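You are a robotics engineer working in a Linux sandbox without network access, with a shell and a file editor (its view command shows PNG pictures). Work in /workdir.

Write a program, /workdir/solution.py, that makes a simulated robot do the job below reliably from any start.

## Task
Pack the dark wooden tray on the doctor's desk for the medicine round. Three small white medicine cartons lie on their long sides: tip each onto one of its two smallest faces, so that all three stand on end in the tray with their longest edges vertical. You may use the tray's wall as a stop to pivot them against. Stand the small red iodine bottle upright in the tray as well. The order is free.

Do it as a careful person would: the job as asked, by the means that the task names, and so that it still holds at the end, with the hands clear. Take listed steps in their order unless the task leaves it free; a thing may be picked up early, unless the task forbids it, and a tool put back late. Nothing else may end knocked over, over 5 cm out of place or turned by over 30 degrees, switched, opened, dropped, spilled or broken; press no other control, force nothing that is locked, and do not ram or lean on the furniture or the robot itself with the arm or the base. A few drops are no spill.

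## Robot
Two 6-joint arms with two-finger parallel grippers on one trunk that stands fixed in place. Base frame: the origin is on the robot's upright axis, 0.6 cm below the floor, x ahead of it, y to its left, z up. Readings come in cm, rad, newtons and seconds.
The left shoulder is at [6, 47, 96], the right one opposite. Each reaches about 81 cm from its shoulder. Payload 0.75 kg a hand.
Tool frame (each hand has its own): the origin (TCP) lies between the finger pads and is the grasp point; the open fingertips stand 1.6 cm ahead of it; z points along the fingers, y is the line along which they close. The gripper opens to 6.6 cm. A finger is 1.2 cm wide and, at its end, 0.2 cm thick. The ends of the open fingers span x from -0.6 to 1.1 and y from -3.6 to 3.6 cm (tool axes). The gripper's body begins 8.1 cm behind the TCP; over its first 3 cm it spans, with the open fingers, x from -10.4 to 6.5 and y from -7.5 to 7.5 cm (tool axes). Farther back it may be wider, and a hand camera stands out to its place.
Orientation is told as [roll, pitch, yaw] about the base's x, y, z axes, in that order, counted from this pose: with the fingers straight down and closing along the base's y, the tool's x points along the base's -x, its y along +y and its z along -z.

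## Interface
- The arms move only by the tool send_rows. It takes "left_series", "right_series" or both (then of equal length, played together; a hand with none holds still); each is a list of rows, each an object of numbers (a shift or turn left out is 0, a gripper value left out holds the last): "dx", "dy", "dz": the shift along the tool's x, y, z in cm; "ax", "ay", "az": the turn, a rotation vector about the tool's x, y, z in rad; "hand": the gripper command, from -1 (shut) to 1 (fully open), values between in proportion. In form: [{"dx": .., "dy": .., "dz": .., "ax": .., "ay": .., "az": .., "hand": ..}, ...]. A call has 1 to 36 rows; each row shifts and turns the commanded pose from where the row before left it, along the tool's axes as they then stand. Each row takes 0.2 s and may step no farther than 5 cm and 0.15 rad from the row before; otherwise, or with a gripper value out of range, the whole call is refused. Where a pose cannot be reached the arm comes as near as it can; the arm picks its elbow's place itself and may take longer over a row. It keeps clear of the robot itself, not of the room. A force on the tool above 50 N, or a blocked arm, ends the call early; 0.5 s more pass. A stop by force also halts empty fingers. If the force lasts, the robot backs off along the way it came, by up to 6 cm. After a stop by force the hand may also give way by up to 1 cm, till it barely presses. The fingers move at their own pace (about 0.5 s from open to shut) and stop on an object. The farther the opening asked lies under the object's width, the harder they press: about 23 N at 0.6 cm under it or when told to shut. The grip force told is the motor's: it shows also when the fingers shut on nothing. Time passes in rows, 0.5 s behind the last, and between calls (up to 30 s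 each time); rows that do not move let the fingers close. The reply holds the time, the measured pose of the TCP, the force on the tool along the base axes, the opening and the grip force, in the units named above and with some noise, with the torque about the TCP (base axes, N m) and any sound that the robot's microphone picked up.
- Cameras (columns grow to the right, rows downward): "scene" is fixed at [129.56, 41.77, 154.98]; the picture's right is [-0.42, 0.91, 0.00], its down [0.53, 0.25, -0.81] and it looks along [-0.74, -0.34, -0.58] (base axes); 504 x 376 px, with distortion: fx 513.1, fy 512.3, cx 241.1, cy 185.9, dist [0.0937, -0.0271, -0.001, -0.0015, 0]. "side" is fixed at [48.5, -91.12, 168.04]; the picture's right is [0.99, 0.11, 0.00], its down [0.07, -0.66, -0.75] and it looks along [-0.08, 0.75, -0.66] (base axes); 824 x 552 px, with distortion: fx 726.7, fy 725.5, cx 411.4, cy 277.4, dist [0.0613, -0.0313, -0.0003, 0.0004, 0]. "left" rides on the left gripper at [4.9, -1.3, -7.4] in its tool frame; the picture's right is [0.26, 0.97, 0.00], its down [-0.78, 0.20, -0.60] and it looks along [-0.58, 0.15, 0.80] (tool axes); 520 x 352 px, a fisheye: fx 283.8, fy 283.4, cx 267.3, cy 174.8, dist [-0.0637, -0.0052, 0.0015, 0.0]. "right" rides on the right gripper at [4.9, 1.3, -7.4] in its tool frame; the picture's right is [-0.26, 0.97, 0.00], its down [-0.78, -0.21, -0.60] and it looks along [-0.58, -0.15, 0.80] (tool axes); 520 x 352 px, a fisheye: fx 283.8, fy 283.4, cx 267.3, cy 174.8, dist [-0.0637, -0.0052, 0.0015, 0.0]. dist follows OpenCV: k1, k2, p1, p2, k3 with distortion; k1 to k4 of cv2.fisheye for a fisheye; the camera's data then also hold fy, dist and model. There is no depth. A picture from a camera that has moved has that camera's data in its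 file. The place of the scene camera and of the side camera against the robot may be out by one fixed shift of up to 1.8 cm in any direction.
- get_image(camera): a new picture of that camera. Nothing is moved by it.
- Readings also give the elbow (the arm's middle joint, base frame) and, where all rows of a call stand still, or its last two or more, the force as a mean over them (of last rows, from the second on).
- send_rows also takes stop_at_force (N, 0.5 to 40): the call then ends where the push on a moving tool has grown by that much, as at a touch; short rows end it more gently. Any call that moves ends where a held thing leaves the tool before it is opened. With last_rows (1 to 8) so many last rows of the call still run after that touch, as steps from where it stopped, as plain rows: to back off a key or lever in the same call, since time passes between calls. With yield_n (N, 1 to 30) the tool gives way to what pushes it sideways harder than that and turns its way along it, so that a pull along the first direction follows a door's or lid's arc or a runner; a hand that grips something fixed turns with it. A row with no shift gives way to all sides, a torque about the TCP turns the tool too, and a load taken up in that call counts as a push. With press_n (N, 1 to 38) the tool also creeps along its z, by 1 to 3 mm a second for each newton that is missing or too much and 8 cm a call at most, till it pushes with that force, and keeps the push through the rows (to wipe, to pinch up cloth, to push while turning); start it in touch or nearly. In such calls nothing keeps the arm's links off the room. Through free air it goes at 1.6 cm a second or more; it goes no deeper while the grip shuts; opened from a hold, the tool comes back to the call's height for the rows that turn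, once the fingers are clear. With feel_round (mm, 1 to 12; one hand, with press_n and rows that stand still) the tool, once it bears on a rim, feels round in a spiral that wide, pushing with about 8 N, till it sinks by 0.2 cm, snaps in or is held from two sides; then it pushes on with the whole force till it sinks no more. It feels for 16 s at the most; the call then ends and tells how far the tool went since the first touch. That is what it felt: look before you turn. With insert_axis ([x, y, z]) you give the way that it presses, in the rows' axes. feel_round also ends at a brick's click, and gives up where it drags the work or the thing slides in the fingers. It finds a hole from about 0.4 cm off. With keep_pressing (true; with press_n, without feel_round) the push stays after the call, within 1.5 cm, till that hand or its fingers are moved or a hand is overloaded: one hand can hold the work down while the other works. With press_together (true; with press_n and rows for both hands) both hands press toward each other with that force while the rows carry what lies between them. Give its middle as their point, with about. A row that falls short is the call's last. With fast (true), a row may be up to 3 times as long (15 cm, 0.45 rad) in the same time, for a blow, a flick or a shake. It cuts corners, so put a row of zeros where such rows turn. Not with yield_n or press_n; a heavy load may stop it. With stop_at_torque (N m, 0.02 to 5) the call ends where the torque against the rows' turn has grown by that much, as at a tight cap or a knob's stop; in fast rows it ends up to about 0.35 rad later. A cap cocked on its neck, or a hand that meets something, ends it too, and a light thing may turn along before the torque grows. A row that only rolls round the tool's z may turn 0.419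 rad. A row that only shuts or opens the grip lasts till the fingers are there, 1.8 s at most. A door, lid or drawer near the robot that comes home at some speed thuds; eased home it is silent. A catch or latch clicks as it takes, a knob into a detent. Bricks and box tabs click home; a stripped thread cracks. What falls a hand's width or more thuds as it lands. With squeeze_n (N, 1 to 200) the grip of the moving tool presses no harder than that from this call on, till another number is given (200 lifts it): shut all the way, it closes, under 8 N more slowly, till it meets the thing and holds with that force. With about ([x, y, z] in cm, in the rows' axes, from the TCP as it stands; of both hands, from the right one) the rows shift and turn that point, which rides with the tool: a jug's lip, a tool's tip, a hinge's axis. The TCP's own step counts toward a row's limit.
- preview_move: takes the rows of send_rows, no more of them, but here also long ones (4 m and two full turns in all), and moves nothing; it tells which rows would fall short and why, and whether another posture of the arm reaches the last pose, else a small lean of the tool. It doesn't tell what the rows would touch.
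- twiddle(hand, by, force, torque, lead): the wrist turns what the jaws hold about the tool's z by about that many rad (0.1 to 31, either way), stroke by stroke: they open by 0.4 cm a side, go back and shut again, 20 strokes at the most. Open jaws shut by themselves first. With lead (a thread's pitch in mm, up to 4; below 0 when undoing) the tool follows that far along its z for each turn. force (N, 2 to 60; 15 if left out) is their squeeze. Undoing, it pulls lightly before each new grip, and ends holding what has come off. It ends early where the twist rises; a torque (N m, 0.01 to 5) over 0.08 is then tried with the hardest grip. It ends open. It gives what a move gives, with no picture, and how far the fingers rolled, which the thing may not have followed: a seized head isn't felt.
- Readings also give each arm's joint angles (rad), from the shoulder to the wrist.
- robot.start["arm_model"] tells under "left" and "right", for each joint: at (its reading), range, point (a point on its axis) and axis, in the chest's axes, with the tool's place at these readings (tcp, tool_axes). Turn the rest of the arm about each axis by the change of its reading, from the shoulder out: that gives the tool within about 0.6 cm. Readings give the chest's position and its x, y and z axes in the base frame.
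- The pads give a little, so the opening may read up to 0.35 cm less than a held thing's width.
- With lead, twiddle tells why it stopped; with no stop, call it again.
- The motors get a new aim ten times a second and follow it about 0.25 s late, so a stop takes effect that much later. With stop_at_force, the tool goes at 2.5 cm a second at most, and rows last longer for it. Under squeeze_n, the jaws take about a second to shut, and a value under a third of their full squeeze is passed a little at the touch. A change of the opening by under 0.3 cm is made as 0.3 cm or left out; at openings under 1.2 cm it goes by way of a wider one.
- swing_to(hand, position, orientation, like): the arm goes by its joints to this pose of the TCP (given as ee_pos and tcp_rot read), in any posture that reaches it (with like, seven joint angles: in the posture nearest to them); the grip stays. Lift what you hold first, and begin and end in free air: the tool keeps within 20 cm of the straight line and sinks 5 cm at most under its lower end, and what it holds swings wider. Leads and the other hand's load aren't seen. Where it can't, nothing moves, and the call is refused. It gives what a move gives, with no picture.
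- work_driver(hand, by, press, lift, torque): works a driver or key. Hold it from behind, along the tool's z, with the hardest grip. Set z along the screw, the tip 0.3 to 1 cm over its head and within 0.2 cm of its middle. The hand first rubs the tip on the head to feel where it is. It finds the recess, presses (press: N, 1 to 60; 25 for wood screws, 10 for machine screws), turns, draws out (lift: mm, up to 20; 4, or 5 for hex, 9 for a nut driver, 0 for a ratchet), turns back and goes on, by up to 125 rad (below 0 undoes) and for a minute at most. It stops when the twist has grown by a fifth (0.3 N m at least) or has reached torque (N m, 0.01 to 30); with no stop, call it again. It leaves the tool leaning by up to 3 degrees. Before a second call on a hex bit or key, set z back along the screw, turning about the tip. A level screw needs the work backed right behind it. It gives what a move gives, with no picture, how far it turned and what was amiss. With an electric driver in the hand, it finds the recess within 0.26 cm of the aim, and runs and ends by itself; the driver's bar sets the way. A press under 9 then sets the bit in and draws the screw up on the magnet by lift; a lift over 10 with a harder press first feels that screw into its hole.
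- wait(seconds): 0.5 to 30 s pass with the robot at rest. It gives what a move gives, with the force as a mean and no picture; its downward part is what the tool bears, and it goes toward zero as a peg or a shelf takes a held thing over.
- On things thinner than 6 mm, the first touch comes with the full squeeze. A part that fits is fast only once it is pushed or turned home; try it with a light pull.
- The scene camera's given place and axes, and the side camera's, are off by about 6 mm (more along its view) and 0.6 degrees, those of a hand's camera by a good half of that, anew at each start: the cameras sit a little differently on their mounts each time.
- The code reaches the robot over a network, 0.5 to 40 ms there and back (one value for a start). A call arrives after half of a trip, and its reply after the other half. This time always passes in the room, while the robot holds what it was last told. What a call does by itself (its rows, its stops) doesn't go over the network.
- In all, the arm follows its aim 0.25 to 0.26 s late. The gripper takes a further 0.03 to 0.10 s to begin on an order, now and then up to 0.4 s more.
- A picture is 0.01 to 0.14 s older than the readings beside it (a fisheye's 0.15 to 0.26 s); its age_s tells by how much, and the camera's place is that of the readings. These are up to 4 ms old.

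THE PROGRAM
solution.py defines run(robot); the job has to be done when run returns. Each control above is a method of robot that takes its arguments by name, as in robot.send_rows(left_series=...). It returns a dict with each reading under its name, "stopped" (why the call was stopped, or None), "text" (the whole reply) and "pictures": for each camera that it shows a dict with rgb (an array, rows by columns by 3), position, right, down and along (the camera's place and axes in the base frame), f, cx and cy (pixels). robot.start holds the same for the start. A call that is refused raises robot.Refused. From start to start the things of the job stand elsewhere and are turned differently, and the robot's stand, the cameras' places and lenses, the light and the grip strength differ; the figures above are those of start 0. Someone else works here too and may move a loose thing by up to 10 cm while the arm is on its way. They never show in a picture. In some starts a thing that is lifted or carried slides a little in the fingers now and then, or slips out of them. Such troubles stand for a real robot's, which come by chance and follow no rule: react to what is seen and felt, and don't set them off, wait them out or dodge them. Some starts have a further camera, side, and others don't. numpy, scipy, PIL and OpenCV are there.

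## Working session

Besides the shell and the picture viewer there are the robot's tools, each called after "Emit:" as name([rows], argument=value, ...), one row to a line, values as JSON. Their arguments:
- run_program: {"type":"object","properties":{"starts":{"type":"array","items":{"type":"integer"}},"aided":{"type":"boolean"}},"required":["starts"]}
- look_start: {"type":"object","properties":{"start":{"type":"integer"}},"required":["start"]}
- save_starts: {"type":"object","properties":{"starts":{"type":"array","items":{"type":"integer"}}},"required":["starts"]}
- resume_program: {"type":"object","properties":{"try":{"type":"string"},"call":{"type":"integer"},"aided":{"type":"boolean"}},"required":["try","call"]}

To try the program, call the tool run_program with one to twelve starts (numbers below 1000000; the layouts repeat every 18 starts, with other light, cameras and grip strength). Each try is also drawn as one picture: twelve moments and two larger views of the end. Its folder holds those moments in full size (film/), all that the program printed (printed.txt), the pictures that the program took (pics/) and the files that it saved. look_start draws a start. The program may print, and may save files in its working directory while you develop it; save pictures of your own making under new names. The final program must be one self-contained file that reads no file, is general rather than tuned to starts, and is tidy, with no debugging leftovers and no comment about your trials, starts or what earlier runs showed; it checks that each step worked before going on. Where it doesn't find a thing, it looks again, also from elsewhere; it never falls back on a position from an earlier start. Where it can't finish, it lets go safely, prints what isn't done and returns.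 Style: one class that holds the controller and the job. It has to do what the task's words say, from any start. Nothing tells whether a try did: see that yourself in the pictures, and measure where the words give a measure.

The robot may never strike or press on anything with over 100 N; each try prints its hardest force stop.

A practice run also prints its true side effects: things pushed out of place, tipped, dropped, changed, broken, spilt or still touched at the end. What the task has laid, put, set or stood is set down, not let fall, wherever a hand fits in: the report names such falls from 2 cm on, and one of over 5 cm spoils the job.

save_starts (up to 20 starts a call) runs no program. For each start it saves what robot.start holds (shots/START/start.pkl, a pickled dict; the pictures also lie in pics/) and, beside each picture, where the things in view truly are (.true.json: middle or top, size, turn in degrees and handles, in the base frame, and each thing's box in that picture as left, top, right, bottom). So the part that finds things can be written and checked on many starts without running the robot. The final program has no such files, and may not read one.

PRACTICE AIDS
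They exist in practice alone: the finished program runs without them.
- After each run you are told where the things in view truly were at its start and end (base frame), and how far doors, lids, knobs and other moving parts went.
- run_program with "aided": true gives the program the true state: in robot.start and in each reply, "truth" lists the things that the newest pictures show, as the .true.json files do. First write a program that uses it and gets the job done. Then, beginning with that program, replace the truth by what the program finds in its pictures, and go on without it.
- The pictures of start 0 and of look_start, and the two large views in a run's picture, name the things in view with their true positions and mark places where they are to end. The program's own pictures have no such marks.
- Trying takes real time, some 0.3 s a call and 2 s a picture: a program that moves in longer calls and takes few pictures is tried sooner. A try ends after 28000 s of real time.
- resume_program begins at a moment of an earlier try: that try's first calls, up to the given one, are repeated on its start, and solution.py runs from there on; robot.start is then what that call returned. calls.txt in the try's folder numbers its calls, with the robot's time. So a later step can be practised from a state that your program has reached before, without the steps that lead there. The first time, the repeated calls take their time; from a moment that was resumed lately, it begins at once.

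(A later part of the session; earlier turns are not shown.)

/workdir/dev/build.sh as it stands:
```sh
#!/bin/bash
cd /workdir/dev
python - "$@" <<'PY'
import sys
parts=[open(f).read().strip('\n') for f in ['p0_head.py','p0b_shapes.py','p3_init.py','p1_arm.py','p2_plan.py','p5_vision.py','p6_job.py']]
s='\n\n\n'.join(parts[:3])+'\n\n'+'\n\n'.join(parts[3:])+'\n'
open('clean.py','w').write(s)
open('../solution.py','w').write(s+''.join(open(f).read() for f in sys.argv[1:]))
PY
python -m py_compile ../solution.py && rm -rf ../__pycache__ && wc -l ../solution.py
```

Emit:
run_program(starts=[106], aided=true)

```text
start 106: the program ran to its end; ended at 468 s after 277 calls; force stops 0; side effects: sample box broken; picture: runs/066_start106/film.png
truly, at the start (base frame, cm): medicine box middle [31.0, -6.0, 76.5], turned -11.0 degrees; wooden tray middle [51.3, 2.2, 77.1], turned -84.0 degrees; medicine box middle [29.7, 1.6, 76.5], turned -177.0 degrees; medicine box middle [31.1, 9.1, 76.5], turned -79.0 degrees; iodine bottle middle [36.0, 23.5, 78.2], turned -94.0 degrees; wooden tray top [51.3, 2.2, 75.3], turned -84.0 degrees; mouse mat middle [52.5, 3.0, 74.1], turned -154.0 degrees; desk upper drawer middle [41.5, 10.3, 59.3], slid to 0.0 (shut 0.0, open 33.0); keyboard nine key middle [65.5, 13.8, 75.8], slid to -0.0 (shut 0.0, open 0.2); keyboard six key middle [65.4, 15.9, 75.7], slid to -0.0 (shut 0.0, open 0.2); keyboard eight key middle [67.6, 13.9, 75.8], slid to -0.0 (shut 0.0, open 0.2)
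truly, at the end (base frame, cm): medicine box middle [47.0, -5.2, 79.1], turned 153.0 degrees; wooden tray middle [51.3, 2.2, 77.1], turned -84.0 degrees; medicine box middle [45.9, 5.1, 79.1], turned -27.0 degrees; medicine box middle [56.5, 6.3, 79.1], turned -27.0 degrees; iodine bottle middle [48.6, 11.9, 79.5], turned -92.0 degrees; wooden tray top [51.3, 2.2, 75.3], turned -84.0 degrees
truly, parts that move: desk upper drawer slides from 0 (shut) to 330 (open) mm: 0 at the start, 0 to 0 on the way, 0 at the end; keyboard nine key slides from 0 (shut) to 2 (open) mm: -0 at the start, -0 to -0 on the way, -0 at the end; keyboard six key slides from 0 (shut) to 2 (open) mm: -0 at the start, -0 to -0 on the way, -0 at the end; keyboard eight key slides from 0 (shut) to 2 (open) mm: -0 at the start, -0 to -0 on the way, -0 at the end; keyboard three key slides from 0 (shut) to 2 (open) mm: -0 at the start, -0 to -0 on the way, -0 at the end; keyboard five key slides from 0 (shut) to 2 (open) mm: -0 at the start, -0 to -0 on the way, -0 at the end; keyboard seven key slides from 0 (shut) to 2 (open) mm: -0 at the start, -0 to -0 on the way, -0 at the end; keyboard two key slides from 0 (shut) to 2 (open) mm: -0 at the start, -0 to -0 on the way, -0 at the end
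!changed 4 by [0.0 0.0 0.0] 0.0 bel 0.39 err [0.8 6.6 0.0] tilt 0 h 5.0 foot 0.1
!pick failed 6.6
!heard: crack
!stop stopped in row 4 (left hand): the held thing left the tool; the commanded pose is now the measured one [-0.0 -1.0  0.0 -1.0 -0.0  1.0]
Not done: something was heard to crack
```

```bash
cd /workdir/dev; ./build.sh; cd ..; cat runs/066_start106/notes.txt | cut -c1-200
```

```text
1406 ../solution.py
[18] survey 14s [49.9  2.4 74.3]
[18]      carton side [-20.8  -6.2] bel 0.56 err [ 0.3 -0.2 -0.1] tilt 0 h 5.0 foot 0.1
[18]      carton side [-21.4   1.3] bel 0.54 err [ 0.2 -0.4 -0.1] tilt 0 h 5.0 foot 0.1
[18]      carton side [-19.1   8.5] bel 0.49 err [ 0.3 -0.5 -0.1] tilt 0 h 5.0 foot 0.1
[18]      bottle end [-13.0  22.5] bel 0.45 err [-0.0 -0.3 -0.1] tilt 0 h 8.5 foot 0.1
[18] plan 7s carton side right held [ 0.0 -0.0  1.3] open 6.6 endlean 62 m 0.0 room 1.1 [ 5.5 -3.5] head 13
[24]   track 4 by [-1.1  0.1  0.5] 0.2 bel 0.00 0.00 0.00 0.00 err [ 0.3 -0.2 -0.0] tilt 0 h 5.0 foot 0.1
[26]     settle [-0.1  0.1 -0.0] 0.4
[27]     settle [ 0.1 -0.1 -0.1] 0.4
[31] !changed 4 by [0.0 0.0 0.0] 0.0 bel 0.39 err [0.8 6.6 0.0] tilt 0 h 5.0 foot 0.1
[32] !pick failed 6.6
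[48] survey 15s [49.9  2.4 74.3]
[48]      carton side [-21.8 -13.1] bel 0.56 err [ 0.4 -0.1  0.0] tilt 0 h 5.0 foot 0.1
[48]      carton side [-21.4   1.3] bel 0.55 err [ 0.2 -0.3 -0.1] tilt 0 h 5.0 foot 0.1
[48]      bottle end [-13.0  22.5] bel 0.46 err [-0.0 -0.2 -0.0] tilt 0 h 8.5 foot 0.1
[48]      carton side [-19.1   8.5] bel 0.47 err [ 0.3 -0.4 -0.1] tilt 0 h 5.0 foot 0.1
[48] plan 7s carton side left held [1.4 0.0 1.7] open 6.6 endlean 70 m -0.8 room 1.8 [ 2.0 -7.0] head -63
[54]   track 4 by [-1.8 -0.2 -0.0] 0.9 bel 0.00 -0.00 0.01 0.01 err [ 0.3 -0.4 -0.2] tilt 0 h 5.0 foot 0.1
[55]     settle [ 0.0  0.2 -0.1] 0.2
[56]     settle [ 0.3 -0.1  0.1] 0.7
[60]   track 4 by [-0.2  0.2 -0.0] 0.3 bel -0.00 -0.00 0.01 0.00 err [ 0.3 -0.5 -0.2] tilt 0 h 5.0 foot 0.1
[60]     settle [0.1 0.2 0.1] 0.9
[61]     settle [ 0.0 -0.0 -0.1] 0.4
[62]   shut 3.31 0.0 ask 3.15
[63] !heard: crack
[63] !stop stopped in row 4 (left hand): the held thing left the tool; the commanded pose is now the measured one [-0.0 -1.0  0.0 -1.0 -0.0  1.0]
[63]   shut 2.83 0.0 ask 2.80
[65]   shut 3.31 0.1 ask 3.15
[66]   shut 2.71 0.1 ask 2.80
[68]   shut 3.31 0.0 ask 3.15
[69]   shut 2.71 0.1 ask 2.80
[71]   shut 3.0 0.0 ask 3.10
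[72]   shut 2.69 0.1 ask 2.75
[74]   shut 2.16 6.5 ask 0.00
[78]   slide [-0.0  0.0 -0.0] [-0.0 -0.2  0.2]
[78] plan 4s carton side left held [1.4 0.0 1.6] open 6.6 endlean 69 m -0.8 room 1.8 [5.5 3.5] head 5
[85]   slide [0.0 0.0 0.0] [ 0.5  0.6 -0.1]
[85]   track 4 by [-1.2 -1.2  0.1] 0.7 bel -0.00 0.00 0.01 err [-0.0 -0.2 -0.6] tilt 90 h 7.9 foot 5.5
[87]     settle [-0.1  0.1 -0.4] 0.6
[89]     settle [ 0.0 -0.1 -0.0] 0.2
[95]   lowered [ 0.2 -0.1 -0.5] 1.0:0.58/6.6 0.2:0.08/6.6 -0.2:-0.42/6.6 -0.6:-0.50/6.5 -1.0:-0.54/6.9 -1.4:-0.53/7.6
[114] survey 15s [50.0  2.4 74.2]
[114]      carton side [-21.5   1.4] bel 0.59 err [ 0.1 -0.3 -0.1] tilt 0 h 5.0 foot 0.1
[114]      carton side [-21.9 -13.1] bel 0.56 err [ 0.3 -0.2 -0.0] tilt 0 h 5.0 foot 0.1
[114]      carton end [5.6 3.5] bel 0.53 err [-0.0 -0.0 -0.1] tilt 90 h 7.8 foot 1.3
[114]      bottle end [-13.1  22.7] bel 0.48 err [-0.0 -0.1  0.0] tilt 0 h 8.5 foot 0.1
[114] plan 4s carton side right held [ 1.4 -0.0  1.7] open 6.6 endlean 70 m -0.4 room 2.0 [-5.0 -7.0] head 2
[120]   track 4 by [-0.1  0.1  0.0] 0.6 bel 0.00 0.00 0.06 -0.00 err [ 0.3 -0.1  0.0] tilt 0 h 5.0 foot 0.1
[121]     settle [-0.2  0.1  0.0] 0.2
[123]     settle [-0.1 -0.1 -0.3] 0.3
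[127]   track 4 by [-0.1  0.1 -0.1] 0.3 bel 0.02 0.00 0.08 -0.00 err [ 0.3 -0.1 -0.0] tilt 0 h 5.0 foot 0.1
[128]     settle [0.0 0.1 0.1] 0.2
[129]     settle [ 0.1 -0.1  0.1] 0.4
[130]   shut 3.31 0.0 ask 3.15
[131]   shut 2.86 4.3 ask 2.80
[135]   slide [ 0.0  0.1 -0.1] [0.2 0.4 0.6]
[135] plan 3s carton side right held [1.5 0.1 1.8] open 6.6 endlean 71 m -0.4 room 2.0 [-5.0 -7.0] head 2
[141]   slide [-0.1 -0.0 -0.0] [-0.9 -1.0  0.0]
[141]   track 4 by [-1.6  0.3 -0.9] 0.2 bel -0.00 0.03 -0.00 err [ 0.2  0.1 -0.3] tilt 88 h 8.0 foot 3.9
[143]     settle [0.0 0.0 0.1] 0.2
[144]     settle [ 0.0 -0.2 -0.1] 0.5
[150]   lowered [ 0.1  0.1 -0.3] 1.0:0.95/4.2 0.6:0.53/4.2 0.2:0.06/3.8 -0.2:-0.19/4.0 -0.6:-0.27/3.7 -1.0:-0.29/4.1
[169] survey 14s [50.0  2.4 74.2]
[169]      carton side [-21.5   1.3] bel 0.59 err [ 0.1 -0.3 -0.1] tilt 0 h 5.0 foot 0.1
[169]      carton end [-4.9 -6.9] bel 0.59 err [ 0.2 -0.0 -0.1] tilt 90 h 7.8 foot 1.3
[169]      carton end [5.6 3.6] bel 0.51 err [-0.0  0.0 -0.1] tilt 90 h 7.8 foot 1.3
[169]      bottle end [-13.1  22.6] bel 0.46 err [-0.0 -0.2  0.0] tilt 0 h 8.5 foot 0.1
[169] plan 2s carton side left held [ 1.4 -0.0  1.7] open 6.6 endlean 70 m -0.4 room 4.4 [-5.0  3.5] head -2
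[175]   track 4 by [-0.7  0.2 -0.5] 0.4 bel 0.02 0.02 0.01 0.01 err [ 0.1 -0.2 -0.2] tilt 0 h 5.0 foot 0.1
[177]     settle [ 0.0 -0.0 -0.0] 0.4
[178]     settle [ 0.1 -0.0 -0.1] 1.0
[182]   track 4 by [-0.1  0.0 -0.1] 0.3 bel -0.01 0.00 0.01 0.00 err [ 0.1 -0.2 -0.2] tilt 0 h 5.0 foot 0.1
[182]     settle [-0.0 -0.0 -0.2] 1.4
[183]     settle [-0.0  0.2 -0.1] 0.3
[184]   shut 3.05 0.0 ask 3.15
[185]   shut 2.86 3.0 ask 2.80
[189]   slide [-0.0  0.0  0.1] [ 0.0 -1.2  0.1]
[189] plan 1s carton side left held [1.4 0.0 1.7] open 6.6 endlean 69 m -0.4 room 4.4 [-5.0  3.5] head -2
[195]   slide [-0.0  0.0  0.1] [-0.2  0.8  0.2]
[195]   track 4 by [-0.2  0.1 -0.3] 1.1 bel 0.01 0.01 0.00 err [ 0.1 -0.1 -0.3] tilt 88 h 8.0 foot 4.6
[196]     settle [ 0.0  0.0 -0.0] 0.2
[197]     settle [0.0 0.2 0.0] 0.2
[206]   lowered [ 0.2 -0.2 -1.7] 1.0:0.94/3.1 0.6:0.44/3.5 0.2:-0.08/3.8 -0.2:-0.21/4.0 -0.6:-0.19/3.9 -1.0:-0.38/4.0 -1.4:-0.70/3.1 -1.8:-1.25/3.9 -2.2:-1.75/3.8
[225] survey 14s [50.0  2.3 74.1]
[225]      carton end [-5.0  3.4] bel 0.61 err [ 0.1 -0.1 -0.1] tilt 90 h 7.8 foot 1.3
[225]      carton end [-4.9 -6.9] bel 0.55 err [ 0.2 -0.0 -0.1] tilt 90 h 7.8 foot 1.3
[225]      bottle end [-13.1  22.6] bel 0.46 err [-0.1 -0.2  0.0] tilt 0 h 8.5 foot 0.1
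[225]      carton end [5.6 3.5] bel 0.49 err [-0.0 -0.0 -0.1] tilt 90 h 7.8 foot 1.3
[225] plan 0s bottle end left held [-0.2  0.0 -1.2] open 6.6 endlean 10 m 0.0 room 3.9 [-1.5 10.5] head -85
[231]   track 4 by [-0.2  0.0  0.3] 0.8 bel 0.00 -0.00 0.02 0.01 err [-0.0 -0.2  0.1] tilt 0 h 8.5 foot 0.1
[232]     settle [-0.0 -0.2  0.0] 0.5
[233]     settle [-0.1 -0.0 -0.0] 0.5
[237]   track 4 by [-0.1  0.1 -0.1] 0.3 bel 0.01 0.00 0.00 0.01 err [-0.0 -0.2  0.1] tilt 0 h 8.5 foot 0.1
[237]     settle [-0.2  0.0 -0.2] 0.7
[239]     settle [ 0.0 -0.1 -0.0] 0.3
[240]   shut 3.84 11.8 ask 0.00
[244]   slide [ 0.0 -0.0  0.0] [-0.1 -0.3  0.3]
[244] plan 0s bottle end left held [-0.1 -0.0 -1.2] open 6.6 endlean 10 m 0.0 room 3.9 [-1.5 10.5] head -85
[250]   slide [-0.0 -0.0  0.1] [0.0 0.7 0.2]
[250]   track 4 by [ 0.2  0.6 -0.1] 0.7 bel 0.01 0.02 0.11 err [ 0.5  0.5 -0.2] tilt 1 h 8.6 foot 4.8
[252]     settle [ 0.0 -0.0 -0.3] 0.8
[253]     settle [-0.2  0.0  0.1] 0.1
[259]   lowered [ 0.2 -0.1 -0.1] 1.0:0.80/12.0 0.6:0.38/11.6 0.2:-0.08/11.4 -0.2:-0.04/11.9 -0.6:-0.07/11.8 -1.0:-0.13/12.0
[277] survey 16s [50.0  2.3 74.1]
[277]      carton end [-5.1  3.4] bel 0.57 err [ 0.0 -0.0 -0.1] tilt 90 h 7.8 foot 1.3
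[277]      carton end [-4.9 -6.9] bel 0.55 err [ 0.2  0.1 -0.0] tilt 90 h 7.8 foot 1.3
[277]      bottle end [-1.8  9.9] bel 0.49 err [-0.1 -0.0 -0.0] tilt 0 h 8.5 foot 1.3
[277]      carton end [5.6 3.5] bel 0.47 err [-0.0 -0.0 -0.1] tilt 90 h 7.8 foot 1.3
```

```bash
cd /workdir; cmp solution.py runs/065_start93/solution.py && echo "solution.py == version tested in run 065"; cat dev/sq11.py; for r in runs/05[0-9]_* runs/06[0-3]_*; do echo "== $r"; head -c 700 $r/printed.txt; done
```

```text
solution.py == version tested in run 065
import numpy as np
def run(robot):
    s=robot.start
    arm='right' if s['right_ee_pos'][2]<s['left_ee_pos'][2] else 'left'
    def go(o,**k):
        r=robot.send_rows(**{arm+'_series':[{'hand':o/3.3-1}]+[{'dx':0.0}]*3},**k)
        return f"{r[arm+'_opening']*100-200:.0f}|{r[arm+'_gripper_force']:.1f}"+'S'*bool(r['stopped'])+'C'*('crack' in r['text'])
    sign=1
    try:
        for o in CASES:
            print("\n",o,end=': ')
            for _ in range(N):
                X=[go(a,squeeze_n=f) for a,f in o]; x=X[-1] if not any('C' in y or 'S' in y or float(y.split('|')[1])>1 for y in X[:-1]) else ','.join(X); print(x,end=' ')
                if 'C' in x: return
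                go(6.6); sign=-sign
                robot.send_rows(**{arm+'_series':[{'dy':0.3*sign,'az':0.02*sign}]*3})
    finally:
        go(6.6)
        robot.send_rows(**{arm+'_series':[{'dz':-1.0}]*7})
== runs/050_start84

 8 [3.2, 2.87]: 81|0.0SC == runs/051_start90

 8 [3.2, 2.87]: 92|2.8 96|4.1 88|0.1C == runs/052_start84

 4 [0]: 32|3.3C == runs/053_start90

 4 [0]: 88|3.4 40|10.6C == runs/054_start84

 [(3.12, 200), (2.8, 4)]: 81|3.5 96|2.6 83|2.0 85|4.9 85|1.9 85|2.8 83|4.7 79|3.2 89|2.8 77|3.0 110|1.1,81|0.0C == runs/055_start90

 [(3.12, 200), (2.8, 4)]: 84|3.5 84|1.1 76|2.9 76|2.8 84|2.1 76|1.8 72|4.7 80|3.2S 84|1.3 84|0.9 84|1.0 80|2.9 76|2.1 80|3.9 
 [(3.12, 200), (2.8, 3)]: 80|3.2 76|2.4 72|5.1 80|2.5 76|3.1 80|1.8S 80|2.3 80|1.4 80|0.6 80|0.3 80|2.8 72|2.1 80|2.6S 80|0.1 
 [(3.12, 200), (2.8, 5)]: 76|2.8 72|0.9 80|2.6 72|1.0 76|2.3 76|0.1 80|0.8 72|1.4 80|0.2 72|0.6 76|1.3 80|0.1 80|0.2 80|0.0 
 [(3.12, 200), (2.8, 8)]: 84|0.7 80|0.1 80|0.0 80|0.1 80|0.0 80|0.0 80|0.0 80|0.1 80|0.0 80|0.0 80|0.1 80|0.0 80|0.0 80|0.1 == runs/056_start84

 [(2.95, 4)]: 94|2.0 98|3.8 94|1.8 93|4.5S 81|3.9 87|4.4 96|0.2 93|1.8 100|0.1 83|4.5 87|4.2 89|0.8 94|1.9 100|0.1 87|4.0 87|0.1 
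 [(2.9, 4)]: 94|2.4 100|0.0 89|0.1C == runs/057_start90

 [(2.95, 4)]: 112|0.0 100|0.0SC == runs/058_start44
All three cartons and the bottle stand in the tray.
== runs/058_start55
All three cartons and the bottle stand in the tray.
== runs/058_start63
!slid [-0.2 -0.0  0.4] [ 0.2  9.9 -0.6]
!slid [ 1.7 -0.3  2.8] [ 0.9 -1.7 -1.4]
!pick failed 6.6
All three cartons and the bottle stand in the tray.
== runs/058_start65
!stop stopped in row 4 (right hand): the held thing left the tool; the commanded pose is now the measured one [ 0.0 -1.0 -1.0  1.0  0.0 -0.0]
!heard: crack
!pick failed 5.59
!pick failed 6.57
!pick failed 5.55
!pick failed 6.59
!pick failed 5.6
!pick failed 6.57
!pick failed 5.55
!pick failed 6.59
!pick failed 6.59
!pick failed 6.55
!pick failed 6.57
!pick failed 6.55
A carton slipped out of the fingers.
!pick failed 0.0
!pick failed 6.57
!pick failed 6.59
!stop stopped in row 1 (right hand): the force on the tool passed its limit at 61 N (the readings are from after the stop); the commanded pose is now the measured one [-0.0 -6.0 -1.0 -1.0  5.0  6.0]
!pick failed 6.59
!stop stopped in row 5== runs/058_start76
All three cartons and the bottle stand in the tray.
== runs/058_start84
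!changed 4 by [0.0 0.0 0.0] 0.0 bel 0.59 err [ 3.7  4.5 -0.0] tilt 0 h 5.0 foot 0.0
!pick failed 4.9
!stop stopped in row 4 (right hand): the held thing left the tool; the commanded pose is now the measured one [ 0.0 -1.0  0.0  1.0 -0.0 -1.0]
!stop stopped in row 3 (left hand): the held thing left the tool; the commanded pose is now the measured one [-0.0  0.0 -0.0 -1.0  0.0  0.0]
All three cartons and the bottle stand in the tray.
== runs/058_start87
All three cartons and the bottle stand in the tray.
== runs/058_start90
!stop stopped in row 4 (left hand): the held thing left the tool; the commanded pose is now the measured one [-0.0  0.0 -1.0 -0.0  1.0  0.0]
!stop stopped in row 4 (left hand): the held thing left the tool; the commanded pose is now the measured one [ 0.0  0.0  0.0  1.0 -0.0 -1.0]
All three cartons and the bottle stand in the tray.
== runs/059_start65

 [(3.15, 8), (2.8, 8)]: 89|4.0 87|4.5 96|0.1 83|4.4 83|3.6 81|0.1SC == runs/060_start84

 [(3.15, 8), (2.8, 8)]: 81|3.7 91|4.3 79|2.5 91|4.8 77|2.3 83|4.3 77|1.9 83|4.4 79|2.4 81|4.3 85|4.5 77|2.8 83|4.9 77|2.7 83|4.4 79|0.8 81|4.5 75|2.2 
 [(3.15, 8), (2.8, 8)]: 83|4.3 75|1.8 79|4.3S 77|0.3 77|0.1SC == runs/061_start90

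 [(3.15, 8), (2.8, 8)]: 92|2.8 96|4.1 88|4.1 80|4.2 88|4.6 96|0.1 84|4.5 84|2.8 88|3.5 96|0.1 88|4.2 96|0.1 84|5.1 96|0.1 84|4.7 80|3.6 88|3.0 96|0.1 
 [(3.15, 8), (2.8, 8)]: 80|4.1S 76|3.1 80|4.9S 96|0.0 132|1.5,84|1.6 76|1.2 132|1.4,72|5.3 76|2.0 120|1.6,76|5.0 96|0.0 120|1.1,96|0.6 96|0.0 72|5.0 76|1.4 128|1.1,80|2.2 80|0.5 116|1.3,92|1.4 80|0.8 
 [(0, 8)]: 64|6.4 60|5.1 56|6.2C == runs/062_start65

 [(3.13, 200), (2.8, 8)]: 81|4.6 83|0.0SC == runs/063_start90

 [(3.13, 200), (2.8, 8)]: 92|2.8 80|1.2SC 
```

```bash
cd /workdir; for r in runs/02[3-9]_* runs/03[0-9]_* runs/04[0-9]_*; do n=$(wc -l < $r/solution.py); if [ $n -lt 100 ]; then echo "== $r"; tr '\n' ';' < $r/printed.txt | head -c 420; echo; fi; done
```

```text
== runs/023_start84
{'squeeze_n': 8.0} 122.0 2.56 5.9 [-2.1, -5.6, 7.4] None ['heard: crack'];{} 124.5 2.53 5.3 [-3.0, -6.0, 6.4] None [];{} 126.4 6.59 0.0 [-5.4, -7.1, 0.2] None [];{} 128.4 6.59 0.0 [9.8, 17.2, -8.2] None [];
== runs/024_start84
{'squeeze_n': 5.0} 122.0 2.81 3.5 [-0.3, -1.9, 5.7] None [];{} 124.5 2.81 4.0 [-0.7, -1.5, 5.2] None [];{} 126.0 6.59 0.0 [2.4, 5.0, 4.3] None [];{} 127.9 6.59 0.0 [9.8, 17.2, -8.2] None [];
== runs/025_start84
2 122.2 2.43 0.3 heard: crack | 124.2 6.57 0.1 | 126.1 6.57 0.0 | 
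== runs/026_start84
3.6 [3.59, 3.59, 3.59, 3.59] [0.0, 0.1, 0.0, 0.1];3.1 [3.1, 3.1, 3.1, 3.1] [0.1, 0.0, 0.0, 0.0];3.0 [3.0, 3.0, 3.0, 3.0] [0.3, 0.7, 0.3, 0.2];2.95 [2.94, 2.94, 2.94, 2.94] [1.4, 1.9, 1.7, 1.3];2.9 [2.93, 2.93, 2.93, 2.93] [2.3, 2.5, 2.9, 2.5];2.85 [2.91, 2.91, 2.91, 2.91] [2.6, 3.3, 2.8, 3.3];2.8 [2.75, 2.75, 2.75, 2.75] [3.3, 3.9, 4.0, 4.5] stopped in row 3 (right hand): the held thing left the tool; the commanded p
== runs/027_start90
3.6 [3.6, 3.6, 3.6, 3.6] [0.0, 0.2, 0.1, 0.1];3.1 [3.12, 3.12, 3.12, 3.12] [0.1, 0.0, 0.2, 0.1];3.0 [3.0, 3.0, 3.0, 3.0] [0.4, 0.1, 0.0, 0.5];2.95 [2.96, 2.96, 2.96, 2.96] [1.7, 0.9, 1.3, 1.2];2.9 [2.92, 2.92, 2.92, 2.92] [2.3, 2.3, 2.8, 2.2];2.85 [2.92, 2.92, 2.92, 2.92] [3.3, 2.2, 2.8, 3.0];2.8 [2.84, 2.84, 2.84, 2.84] [0.0, 0.1, 0.1, 0.0] heard: crack stopped in row 4 (left hand): the held thing left the tool; the
== runs/028_start89
3.6 [3.6, 3.6, 3.6, 3.6] [0.0, 0.0, 0.1, 0.1];3.1 [3.1, 3.1, 3.1, 3.1] [0.1, 0.0, 0.0, 0.0];3.0 [3.0, 3.0, 3.0, 3.0] [0.3, 0.5, 0.3, 0.0];2.95 [2.98, 2.98, 2.98, 2.98] [1.8, 2.1, 1.7, 2.1];2.9 [2.98, 2.98, 2.98, 2.98] [2.2, 2.2, 2.2, 2.4];2.85 [2.96, 2.96, 2.96, 2.96] [3.1, 2.3, 3.1, 2.4];2.8 [2.96, 2.96, 2.96, 2.96] [4.1, 4.2, 4.4, 4.1];2.75 [2.94, 2.94, 2.94, 2.94] [5.9, 5.8, 7.3, 6.6];2.7 [2.94, 2.94, 2.94, 2.94] 
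== runs/029_start84
3.3 3.31 3.31 0.1 | 2.95 2.94 2.94 1.5 | 0 2 2.94 2.94 1.5 | 0 2.5 2.19 2.05 3.4 heard: crack | 
== runs/030_start90
3.3 3.28 3.28 0.1 | 2.95 2.84 2.84 3.8 | 0 2 2.84 2.84 3.7 | 0 2.5 2.84 2.84 3.8 | 0 3 2.84 2.84 3.9 | 0 3.5 2.84 2.84 4.0 | 0 4 2.84 2.84 3.6 | 0 4.5 2.84 2.84 4.0 | 0 5 2.84 2.84 3.8 | 0 5.5 2.84 2.84 4.0 | 0 6 2.84 2.84 3.9 | 0 6.5 2.68 2.68 4.3 | 0 7 2.64 2.64 5.0 | 0 8 2.48 2.48 5.8 heard: crack | 
== runs/031_start89
; 3.6 2.95 {}: 2.88/19.8 3.0/0.5 2.88/20.0 3.0/0.7 2.88/20.1 3.0/0.8 ; 3.3 2.95 {}: 2.88/19.9 3.0/0.7 2.88/19.7 3.0/0.6 2.88/19.5 3.0/0.6 ; 3.6 2.9 {}: 2.98/1.8 2.98/2.2 2.98/2.2 2.98/2.1 2.98/2.2 2.98/2.1 ; 3.25 2.9 {}: 2.98/2.2 2.98/2.3 2.98/2.0 2.98/2.2 2.98/2.1 2.98/2.2 ; 5 2.9 {}: 2.98/2.4 2.98/2.1 2.98/2.2 2.98/2.1 2.98/2.0 2.98/2.0 ; 3.6 2.85 {}: 2.96/3.0 2.96/2.7 2.96/2.5 2.96/2.7 2.96/2.7 2.96/2.6 ; 3.2 2.85
== runs/032_start90
; 3.6 2.95 {}: 2.84/3.7 2.92/0.4 2.96/0.2 2.96/0.2 2.96/0.3 2.96/0.1 ; 3.3 2.95 {}: 2.96/0.1 2.96/0.1 2.96/0.1 2.96/0.0 2.96/0.1 2.96/0.0 ; 3.6 2.9 {}: 2.88/1.4 2.92/0.8 2.88/0.1 heard: crack 
== runs/033_start90
; 6.6 0 {'squeeze_n': 4}: 2.84/3.6 2.8/4.0 2.8/3.6 2.8/3.4 2.8/3.6 ; 6.6 0 {'squeeze_n': 3.5}: 2.8/3.6 2.8/3.9 2.8/3.5 2.8/3.6 2.8/3.8 ; 6.6 0 {'squeeze_n': 4.5}: 2.8/3.5 2.8/3.9 2.8/4.0 2.8/3.4 2.48/2.9 heard: crack 
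== runs/034_start84
; 6.6 0 {'squeeze_n': 4}: 2.81/3.7 2.81/3.6 2.22/2.4 heard: crack 
== runs/035_start89
; 6.6 0 {'squeeze_n': 4}: 2.96/5.2 2.96/4.7 2.96/4.5 2.96/4.9 2.96/4.6 ; 6.6 0 {'squeeze_n': 3.5}: 2.96/4.8 2.96/4.3 2.96/4.7 2.96/4.6 2.96/4.3 ; 6.6 0 {'squeeze_n': 4.5}: 2.96/5.9 2.96/3.7 2.96/5.6 2.96/5.4 2.96/6.2 ; 6.6 0 {'squeeze_n': 5}: 2.96/5.6 2.96/5.7 2.96/5.2 2.96/5.5 2.96/5.2 ; 6.6 0 {'squeeze_n': 3}: 2.96/2.6 2.96/3.0 2.98/2.4 2.98/2.1 2.96/2.5 ; 6.6 0 {'squeeze_n': 5.5}: 2.96/5.6 2.96/4.9 2.96/5.7 2.96/5
== runs/036_start90
; 6.6 2.8 {'squeeze_n': 4}: 2.84/3.8 2.8/3.8 2.8/4.0 2.8/3.8 2.8/3.5 2.84/2.1 2.8/3.7 2.8/3.9 2.8/3.7 2.8/3.7 2.8/4.1 2.8/3.8 2.8/3.3 2.8/3.1 2.84/2.5 2.84/2.4 2.8/4.2 2.8/3.2 2.8/3.2 2.84/2.4 ; 6.6 2.7 {'squeeze_n': 4}: 2.8/3.9 2.8/3.4 2.84/2.3 2.8/3.7 2.8/3.5 2.8/3.3 2.8/4.1 2.8/3.7 2.84/2.8 2.8/3.8 2.8/4.0 2.8/4.2 2.72/1.4 2.64/4.8 2.72/1.0 2.72/0.8 2.72/0.7 2.72/1.2 2.64/4.8 2.72/0.6 ; 6.6 2.6 {'squeeze_n': 4}: 2
== runs/037_start84
; 6.6 2.8 {'squeeze_n': 4}: 2.81/3.7 stopped in row 4 (right hand): 2.81/3.3 stopped in row 4 (right hand): 2.83/1.9 2.81/3.5 stopped in row 4 (right hand): 2.79/3.5 stopped in row 4 (right hand): 2.83/2.2 2.83/2.5 2.81/3.6 stopped in row 4 (right hand): 2.83/1.9 2.79/3.5 stopped in row 4 (right hand): 2.81/3.2 stopped in row 4 (right hand): 2.81/3.5 stopped in row 4 (right hand): 2.79/3.2 stopped in row 4 (right han
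== runs/038_start89
200 3.05 2.70|7 2.70|6 2.70|6 2.70|6 2.70|6 2.70|6 2.70|6 2.70|6;200 3.2 2.70|7 2.70|6 2.70|6 2.70|7 2.70|6 2.70|7 2.70|7 2.70|6;200 3.4 2.70|6 2.70|6 2.70|6 2.70|6 2.70|6 2.70|6 2.70|6 2.70|6;200 4.3 2.70|6 2.70|7 2.70|6 2.70|7 2.70|6 2.70|7 2.70|6 2.70|6;8 3.05 2.70|6 2.70|6 2.70|6 2.70|6 2.70|6 2.70|6 2.70|6 2.70|6;8 3.2 2.70|6 2.90|6 2.90|6 2.90|6 2.90|6 2.90|7 2.72|6 2.72|6;8 3.4 2.72|6 2.72|6 2.72|6 2.72|6 2.72
== runs/039_start90
; 8 2.8: 2.88|3.7 2.92|3.6 2.92|2.9 2.92|3.0 2.92|3.2 2.92|3.0 ; 200 2.8: 2.92|3.2 2.92|3.1 2.92|2.6 2.80|0.9S 2.80|0.4 2.80|0.3 ; 8 2.76: 2.68|5.0 2.80|0.9 2.80|0.4 2.64|5.0 2.80|0.8 2.80|0.3 ; 200 2.76: 2.80|0.0 2.80|0.1 2.80|0.0 2.80|0.0 2.80|0.0 2.80|0.1 ; 8 2.72: 2.80|0.1 2.80|0.1 2.64|5.0 2.76|0.2 2.76|0.7 2.64|4.6 ; 200 2.72: 2.72|0.7 2.76|0.0 2.76|0.4 2.76|0.3 2.76|0.0 2.76|0.1 ; 8 2.68: 2.76|0.1 2.68|1.7 2.7
== runs/040_start84
; 8 2.8: 2.91|2.9 2.91|2.7 2.89|2.6 2.89|3.3 2.89|3.0 2.89|3.2 ; 200 2.8: 2.89|3.0 2.89|3.0 2.89|3.2 2.87|3.5 2.87|2.9 2.87|2.8 ; 8 2.76: 2.75|0.0SC 
== runs/041_start90
; 6 2.85: 2.92|3.8 2.92|3.7 2.80|3.8S 2.76|4.1 2.80|1.6 2.84|0.7 ; 6 2.8: 2.80|2.1 2.80|2.7 2.80|3.1 2.80|2.9 2.80|3.2 2.84|1.8 ; 6 2.76: 2.80|2.4 2.80|2.7 2.76|0.1C 
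== runs/042_start84
; 6 2.85: 2.91|2.8 2.89|3.4 2.89|3.3 2.89|0.0C 
== runs/045_start89
== runs/046_start84
; 3 2.8: 79|1.1S 87|4.5 70|4.2 81|4.2 77|2.1 83|0.0SC 
== runs/047_start90
; 3 2.8: 88|3.4 108|2.4 76|0.0SC 
== runs/048_start84
; 4 [3.2, 4.2, 2.8]: 87|3.5 106|2.7 85|4.5 91|4.4 83|0.0C 
== runs/049_start90
; 4 [3.2, 4.2, 2.8]: 76|0.1SC 
```

```bash
cd /workdir; for r in 026_start84 031_start89 040_start84 042_start84 057_start90; do echo "== $r"; cat runs/$r/solution.py | head -30; done; echo; cat runs/031_start89/printed.txt | head -20; cat runs/028_start89/printed.txt | cut -c1-120
```

```text
== 026_start84
import numpy as np
def run(robot):
    s=robot.start
    arm='right' if s['right_ee_pos'][2]<s['left_ee_pos'][2] else 'left'
    def go(o,show=True,**k):
        r=robot.send_rows(**{arm+'_series':[{'hand':o/3.3-1}]+[{'dx':0.0}]*3},**k); h=[l for l in r['text'].split('\n') if not l.startswith(('left','right','chest','clock'))]
        if show:
            R=[r]+[robot.send_rows(**{arm+'_series':[{'dx':0.0}]}) for _ in range(3)]
            print(o,*k.values(),[x[arm+'_opening'] for x in R],[x[arm+'_gripper_force'] for x in R],*h)
        return h
    for o in [3.6,3.1,3.0,2.95,2.9,2.85,2.8,2.75,2.7,2.65,2.6,2.5,2.4,2.3,2.0,0]:
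        if go(o): break
        go(3.6,False)
    go(6.6,False)
    robot.send_rows(**{arm+'_series':[{'dz':-1.0}]*7})
== 031_start89
N=6;CASES=[(3.6,2.95,{}),(3.3,2.95,{}),(3.6,2.9,{}),(3.25,2.9,{}),(5,2.9,{}),(3.6,2.85,{}),(3.2,2.85,{}),(3.6,2.8,{}),(3.15,2.8,{})]
import numpy as np
def run(robot):
    s=robot.start
    arm='right' if s['right_ee_pos'][2]<s['left_ee_pos'][2] else 'left'
    def go(o,show=True,**k):
        r=robot.send_rows(**{arm+'_series':[{'hand':o/3.3-1}]+[{'dx':0.0}]*3},**k); h=[l[:30] for l in r['text'].split('\n') if not l.startswith(('left','right','chest','clock'))]
        if show:
            R=[r]+[robot.send_rows(**{arm+'_series':[{'dx':0.0}]}) for _ in range(3)]
            print(f"{R[-1][arm+'_opening']}/{np.mean([x[arm+'_gripper_force'] for x in R]):.1f}",*h,end=' ')
        return 'crack' in r['text']
    try:
      for a,b,k in CASES:
        print('\n',a,b,k,end=': ')
        for _ in range(N):
            go(a,False,**k)
            if go(b): return
    finally:
        go(6.6,False)
        robot.send_rows(**{arm+'_series':[{'dz':-1.0}]*7})
== 040_start84
N=6;CASES=[(8,2.8),(200,2.8),(8,2.76),(200,2.76),(8,2.72),(200,2.72),(8,2.68),(8,2.64),(8,2.6),(8,2.55),(8,2.5)]
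import numpy as np
def run(robot):
    s=robot.start
    arm='right' if s['right_ee_pos'][2]<s['left_ee_pos'][2] else 'left'
    def go(o,**k):
        r=robot.send_rows(**{arm+'_series':[{'hand':o/3.3-1}]+[{'dx':0.0}]*3},**k)
        return f"{r[arm+'_opening']:.2f}|{r[arm+'_gripper_force']:.1f}"+'S'*bool(r['stopped'])+'C'*('crack' in r['text'])
    try:
        for f,o in CASES:
            print('\n',f,o,end=': ')
            for _ in range(N):
                go(4.5,squeeze_n=200); go(max(o+.33,3.05)); x=go(o,squeeze_n=f); print(x,end=' ')
                if 'C' in x: return
    finally:
        go(6.6)
        robot.send_rows(**{arm+'_series':[{'dz':-1.0}]*7})
== 042_start84
N=6;CASES=[(6,2.85),(6,2.8),(6,2.76),(6,2.72),(6,2.68),(6,2.64),(6,2.6),(6,2.55),(6,2.5),(6,2.4)]
import numpy as np
def run(robot):
    s=robot.start
    arm='right' if s['right_ee_pos'][2]<s['left_ee_pos'][2] else 'left'
    def go(o,**k):
        r=robot.send_rows(**{arm+'_series':[{'hand':o/3.3-1}]+[{'dx':0.0}]*3},**k)
        return f"{r[arm+'_opening']:.2f}|{r[arm+'_gripper_force']:.1f}"+'S'*bool(r['stopped'])+'C'*('crack' in r['text'])
    try:
        for f,o in CASES:
            print('\n',f,o,end=': ')
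            for _ in range(N):
                go(4.5,squeeze_n=200); go(o+.33); x=go(o,squeeze_n=f); print(x,end=' ')
                if 'C' in x: return
    finally:
        go(6.6)
        robot.send_rows(**{arm+'_series':[{'dz':-1.0}]*7})
== 057_start90
N=16;CASES=[[(2.95,4)],[(2.9,4)],[(2.85,4)],[(2.8,4)]]
import numpy as np
def run(robot):
    s=robot.start
    arm='right' if s['right_ee_pos'][2]<s['left_ee_pos'][2] else 'left'
    def go(o,**k):
        r=robot.send_rows(**{arm+'_series':[{'hand':o/3.3-1}]+[{'dx':0.0}]*3},**k)
        return f"{r[arm+'_opening']*100-200:.0f}|{r[arm+'_gripper_force']:.1f}"+'S'*bool(r['stopped'])+'C'*('crack' in r['text'])
    sign=1
    try:
        for o in CASES:
            print("\n",o,end=': ')
            for _ in range(N):
                X=[go(a,squeeze_n=f) for a,f in o]; x=X[-1] if not any('C' in y or 'S' in y or float(y.split('|')[1])>1 for y in X[:-1]) else ','.join(X); print(x,end=' ')
                if 'C' in x: return
                go(6.6); sign=-sign
                robot.send_rows(**{arm+'_series':[{'dy':0.3*sign,'az':0.02*sign}]*3})
    finally:
        go(6.6)
        robot.send_rows(**{arm+'_series':[{'dz':-1.0}]*7})


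 3.6 2.95 {}: 2.88/19.8 3.0/0.5 2.88/20.0 3.0/0.7 2.88/20.1 3.0/0.8 
 3.3 2.95 {}: 2.88/19.9 3.0/0.7 2.88/19.7 3.0/0.6 2.88/19.5 3.0/0.6 
 3.6 2.9 {}: 2.98/1.8 2.98/2.2 2.98/2.2 2.98/2.1 2.98/2.2 2.98/2.1 
 3.25 2.9 {}: 2.98/2.2 2.98/2.3 2.98/2.0 2.98/2.2 2.98/2.1 2.98/2.2 
 5 2.9 {}: 2.98/2.4 2.98/2.1 2.98/2.2 2.98/2.1 2.98/2.0 2.98/2.0 
 3.6 2.85 {}: 2.96/3.0 2.96/2.7 2.96/2.5 2.96/2.7 2.96/2.7 2.96/2.6 
 3.2 2.85 {}: 2.96/2.5 2.98/3.0 2.96/4.5 2.98/2.5 2.96/4.6 2.98/2.7 
 3.6 2.8 {}: 2.96/4.0 2.96/4.4 2.96/4.3 2.96/4.3 2.96/4.4 2.96/4.6 
 3.15 2.8 {}: 2.96/4.3 2.96/4.3 2.96/4.5 2.96/4.5 2.96/4.0 2.96/4.3 3.6 [3.6, 3.6, 3.6, 3.6] [0.0, 0.0, 0.1, 0.1]
3.1 [3.1, 3.1, 3.1, 3.1] [0.1, 0.0, 0.0, 0.0]
3.0 [3.0, 3.0, 3.0, 3.0] [0.3, 0.5, 0.3, 0.0]
2.95 [2.98, 2.98, 2.98, 2.98] [1.8, 2.1, 1.7, 2.1]
2.9 [2.98, 2.98, 2.98, 2.98] [2.2, 2.2, 2.2, 2.4]
2.85 [2.96, 2.96, 2.96, 2.96] [3.1, 2.3, 3.1, 2.4]
2.8 [2.96, 2.96, 2.96, 2.96] [4.1, 4.2, 4.4, 4.1]
2.75 [2.94, 2.94, 2.94, 2.94] [5.9, 5.8, 7.3, 6.6]
2.7 [2.94, 2.94, 2.94, 2.94] [6.8, 7.2, 6.0, 6.6]
2.65 [2.92, 2.92, 2.92, 2.92] [8.2, 8.5, 9.0, 8.5]
2.6 [2.92, 2.92, 2.92, 2.92] [10.0, 10.6, 10.1, 10.5]
2.5 [2.9, 2.9, 2.9, 2.9] [12.8, 13.1, 12.8, 12.5]
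2.4 [2.9, 2.9, 2.9, 2.9] [13.2, 12.7, 12.9, 13.0]
2.3 [2.88, 2.88, 2.88, 2.88] [18.7, 19.1, 18.9, 19.2]
2.0 [2.88, 2.88, 2.88, 2.88] [19.5, 19.6, 19.9, 20.4]
0 [2.88, 2.88, 2.88, 2.88] [22.7, 21.6, 22.5, 21.9]
```

```bash
cd /workdir; for r in 064_start84 064_start90 064_start65 066_start106; do echo $r $(grep -E "ask 3.15" runs/$r/notes.txt | cut -d' ' -f1 | tr '\n' ' '); done
(echo "N=16;CASES=[[(3.04,200),(4.5,200),(3.13,200),(2.8,8)]]"; cat dev/sq11.py) > solution.py
```

```text
064_start84 [32] [87] [142]
064_start90 [38] [145] [199]
064_start65 [33] [89] [143] [146] [149]
066_start106 [62] [65] [68] [130] [184]
```

Emit:
resume_program(try="066_start106", call=61, aided=true)

```text
start 106: the program ran to its end; ended at 181 s after 42 calls; force stops 0; side effects: sample box broken; picture: runs/067_start106/film.png
truly, at the start (base frame, cm): medicine box middle [31.0, -6.0, 76.5], turned -11.0 degrees; wooden tray middle [51.3, 2.2, 77.1], turned -84.0 degrees; medicine box middle [29.7, 1.6, 76.5], turned -177.0 degrees; medicine box middle [31.1, 9.1, 76.5], turned -79.0 degrees; iodine bottle middle [36.0, 23.5, 78.2], turned -94.0 degrees; wooden tray top [51.3, 2.2, 75.3], turned -84.0 degrees; mouse mat middle [52.5, 3.0, 74.1], turned -154.0 degrees; desk upper drawer middle [41.5, 10.3, 59.3], slid to 0.0 (shut 0.0, open 33.0); keyboard nine key middle [65.5, 13.8, 75.8], slid to -0.0 (shut 0.0, open 0.2); keyboard six key middle [65.4, 15.9, 75.7], slid to -0.0 (shut 0.0, open 0.2); keyboard eight key middle [67.6, 13.9, 75.8], slid to -0.0 (shut 0.0, open 0.2)
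truly, at the end (base frame, cm): medicine box middle [30.6, -13.0, 76.5], turned -10.0 degrees; wooden tray middle [51.3, 2.2, 77.1], turned -84.0 degrees; medicine box middle [29.7, 1.6, 76.5], turned -177.0 degrees; medicine box middle [31.7, 9.3, 76.5], turned -80.0 degrees; iodine bottle middle [36.0, 23.5, 78.2], turned -94.0 degrees; wooden tray top [51.3, 2.2, 75.3], turned -84.0 degrees; mouse mat middle [52.5, 3.0, 74.1], turned -154.0 degrees; desk upper drawer middle [41.5, 10.3, 59.3], slid to 0.0 (shut 0.0, open 33.0); keyboard nine key middle [65.5, 13.8, 75.8], slid to -0.0 (shut 0.0, open 0.2); keyboard six key middle [65.4, 15.9, 75.7], slid to -0.0 (shut 0.0, open 0.2); keyboard three key middle [65.2, 18.0, 75.6], slid to -0.0 (shut 0.0, open 0.2); keyboard eight key middle [67.6, 13.9, 75.8], slid to -0.0 (shut 0.0, open 0.2); keyboard five key middle [67.5, 16.0, 75.7], slid to -0.0 (shut 0.0, open 0.2); keyboard two key middle [67.3, 18.1, 75.6], slid to -0.0 (shut 0.0, open 0.2); keyboard seven key middle [69.7, 14.1, 75.8], slid to -0.0 (shut 0.0, open 0.2); keyboard four key middle [69.6, 16.2, 75.7], slid to -0.0 (shut 0.0, open 0.2)
truly, parts that move: desk upper drawer slides from 0 (shut) to 330 (open) mm: 0 at the start, 0 to 0 on the way, 0 at the end; keyboard nine key slides from 0 (shut) to 2 (open) mm: -0 at the start, -0 to -0 on the way, -0 at the end; keyboard six key slides from 0 (shut) to 2 (open) mm: -0 at the start, -0 to -0 on the way, -0 at the end; keyboard eight key slides from 0 (shut) to 2 (open) mm: -0 at the start, -0 to -0 on the way, -0 at the end; keyboard three key slides from 0 (shut) to 2 (open) mm: -0 at the start, -0 to -0 on the way, -0 at the end; keyboard five key slides from 0 (shut) to 2 (open) mm: -0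 at the start, -0 to -0 on the way, -0 at the end; keyboard seven key slides from 0 (shut) to 2 (open) mm: -0 at the start, -0 to -0 on the way, -0 at the end; keyboard two key slides from 0 (shut) to 2 (open) mm: -0 at the start, -0 to -0 on the way, -0 at the end

 [(3.04, 200), (4.5, 200), (3.13, 200), (2.8, 8)]: 78|4.3S 83|1.2 71|4.5 81|0.3 83|0.8 81|0.2 83|0.1C
```

```bash
cd /workdir; cp solution.py dev/exp_current.py; cp dev/clean_065.py solution.py; wc -l solution.py
```

```text
1406 solution.py
```

```bash
cd /workdir; cmp solution.py runs/065_start93/solution.py && echo identical; grep -c "^class " solution.py; awk 'length>120' solution.py | wc -l; grep -n -E "open\(|pickle|truth|imwrite|print\(" solution.py; ls runs | grep -E "start(10[7-9]|11[0-8])$" || echo "107-118 unused"
```

```text
identical
1
0
1270:                print(f"A {self.grip.thing.kind} slipped out of the fingers.")
1402:        print("Not done: " + "; ".join(undone) if undone else "All three cartons and the bottle stand in the tray.")
107-118 unused
```

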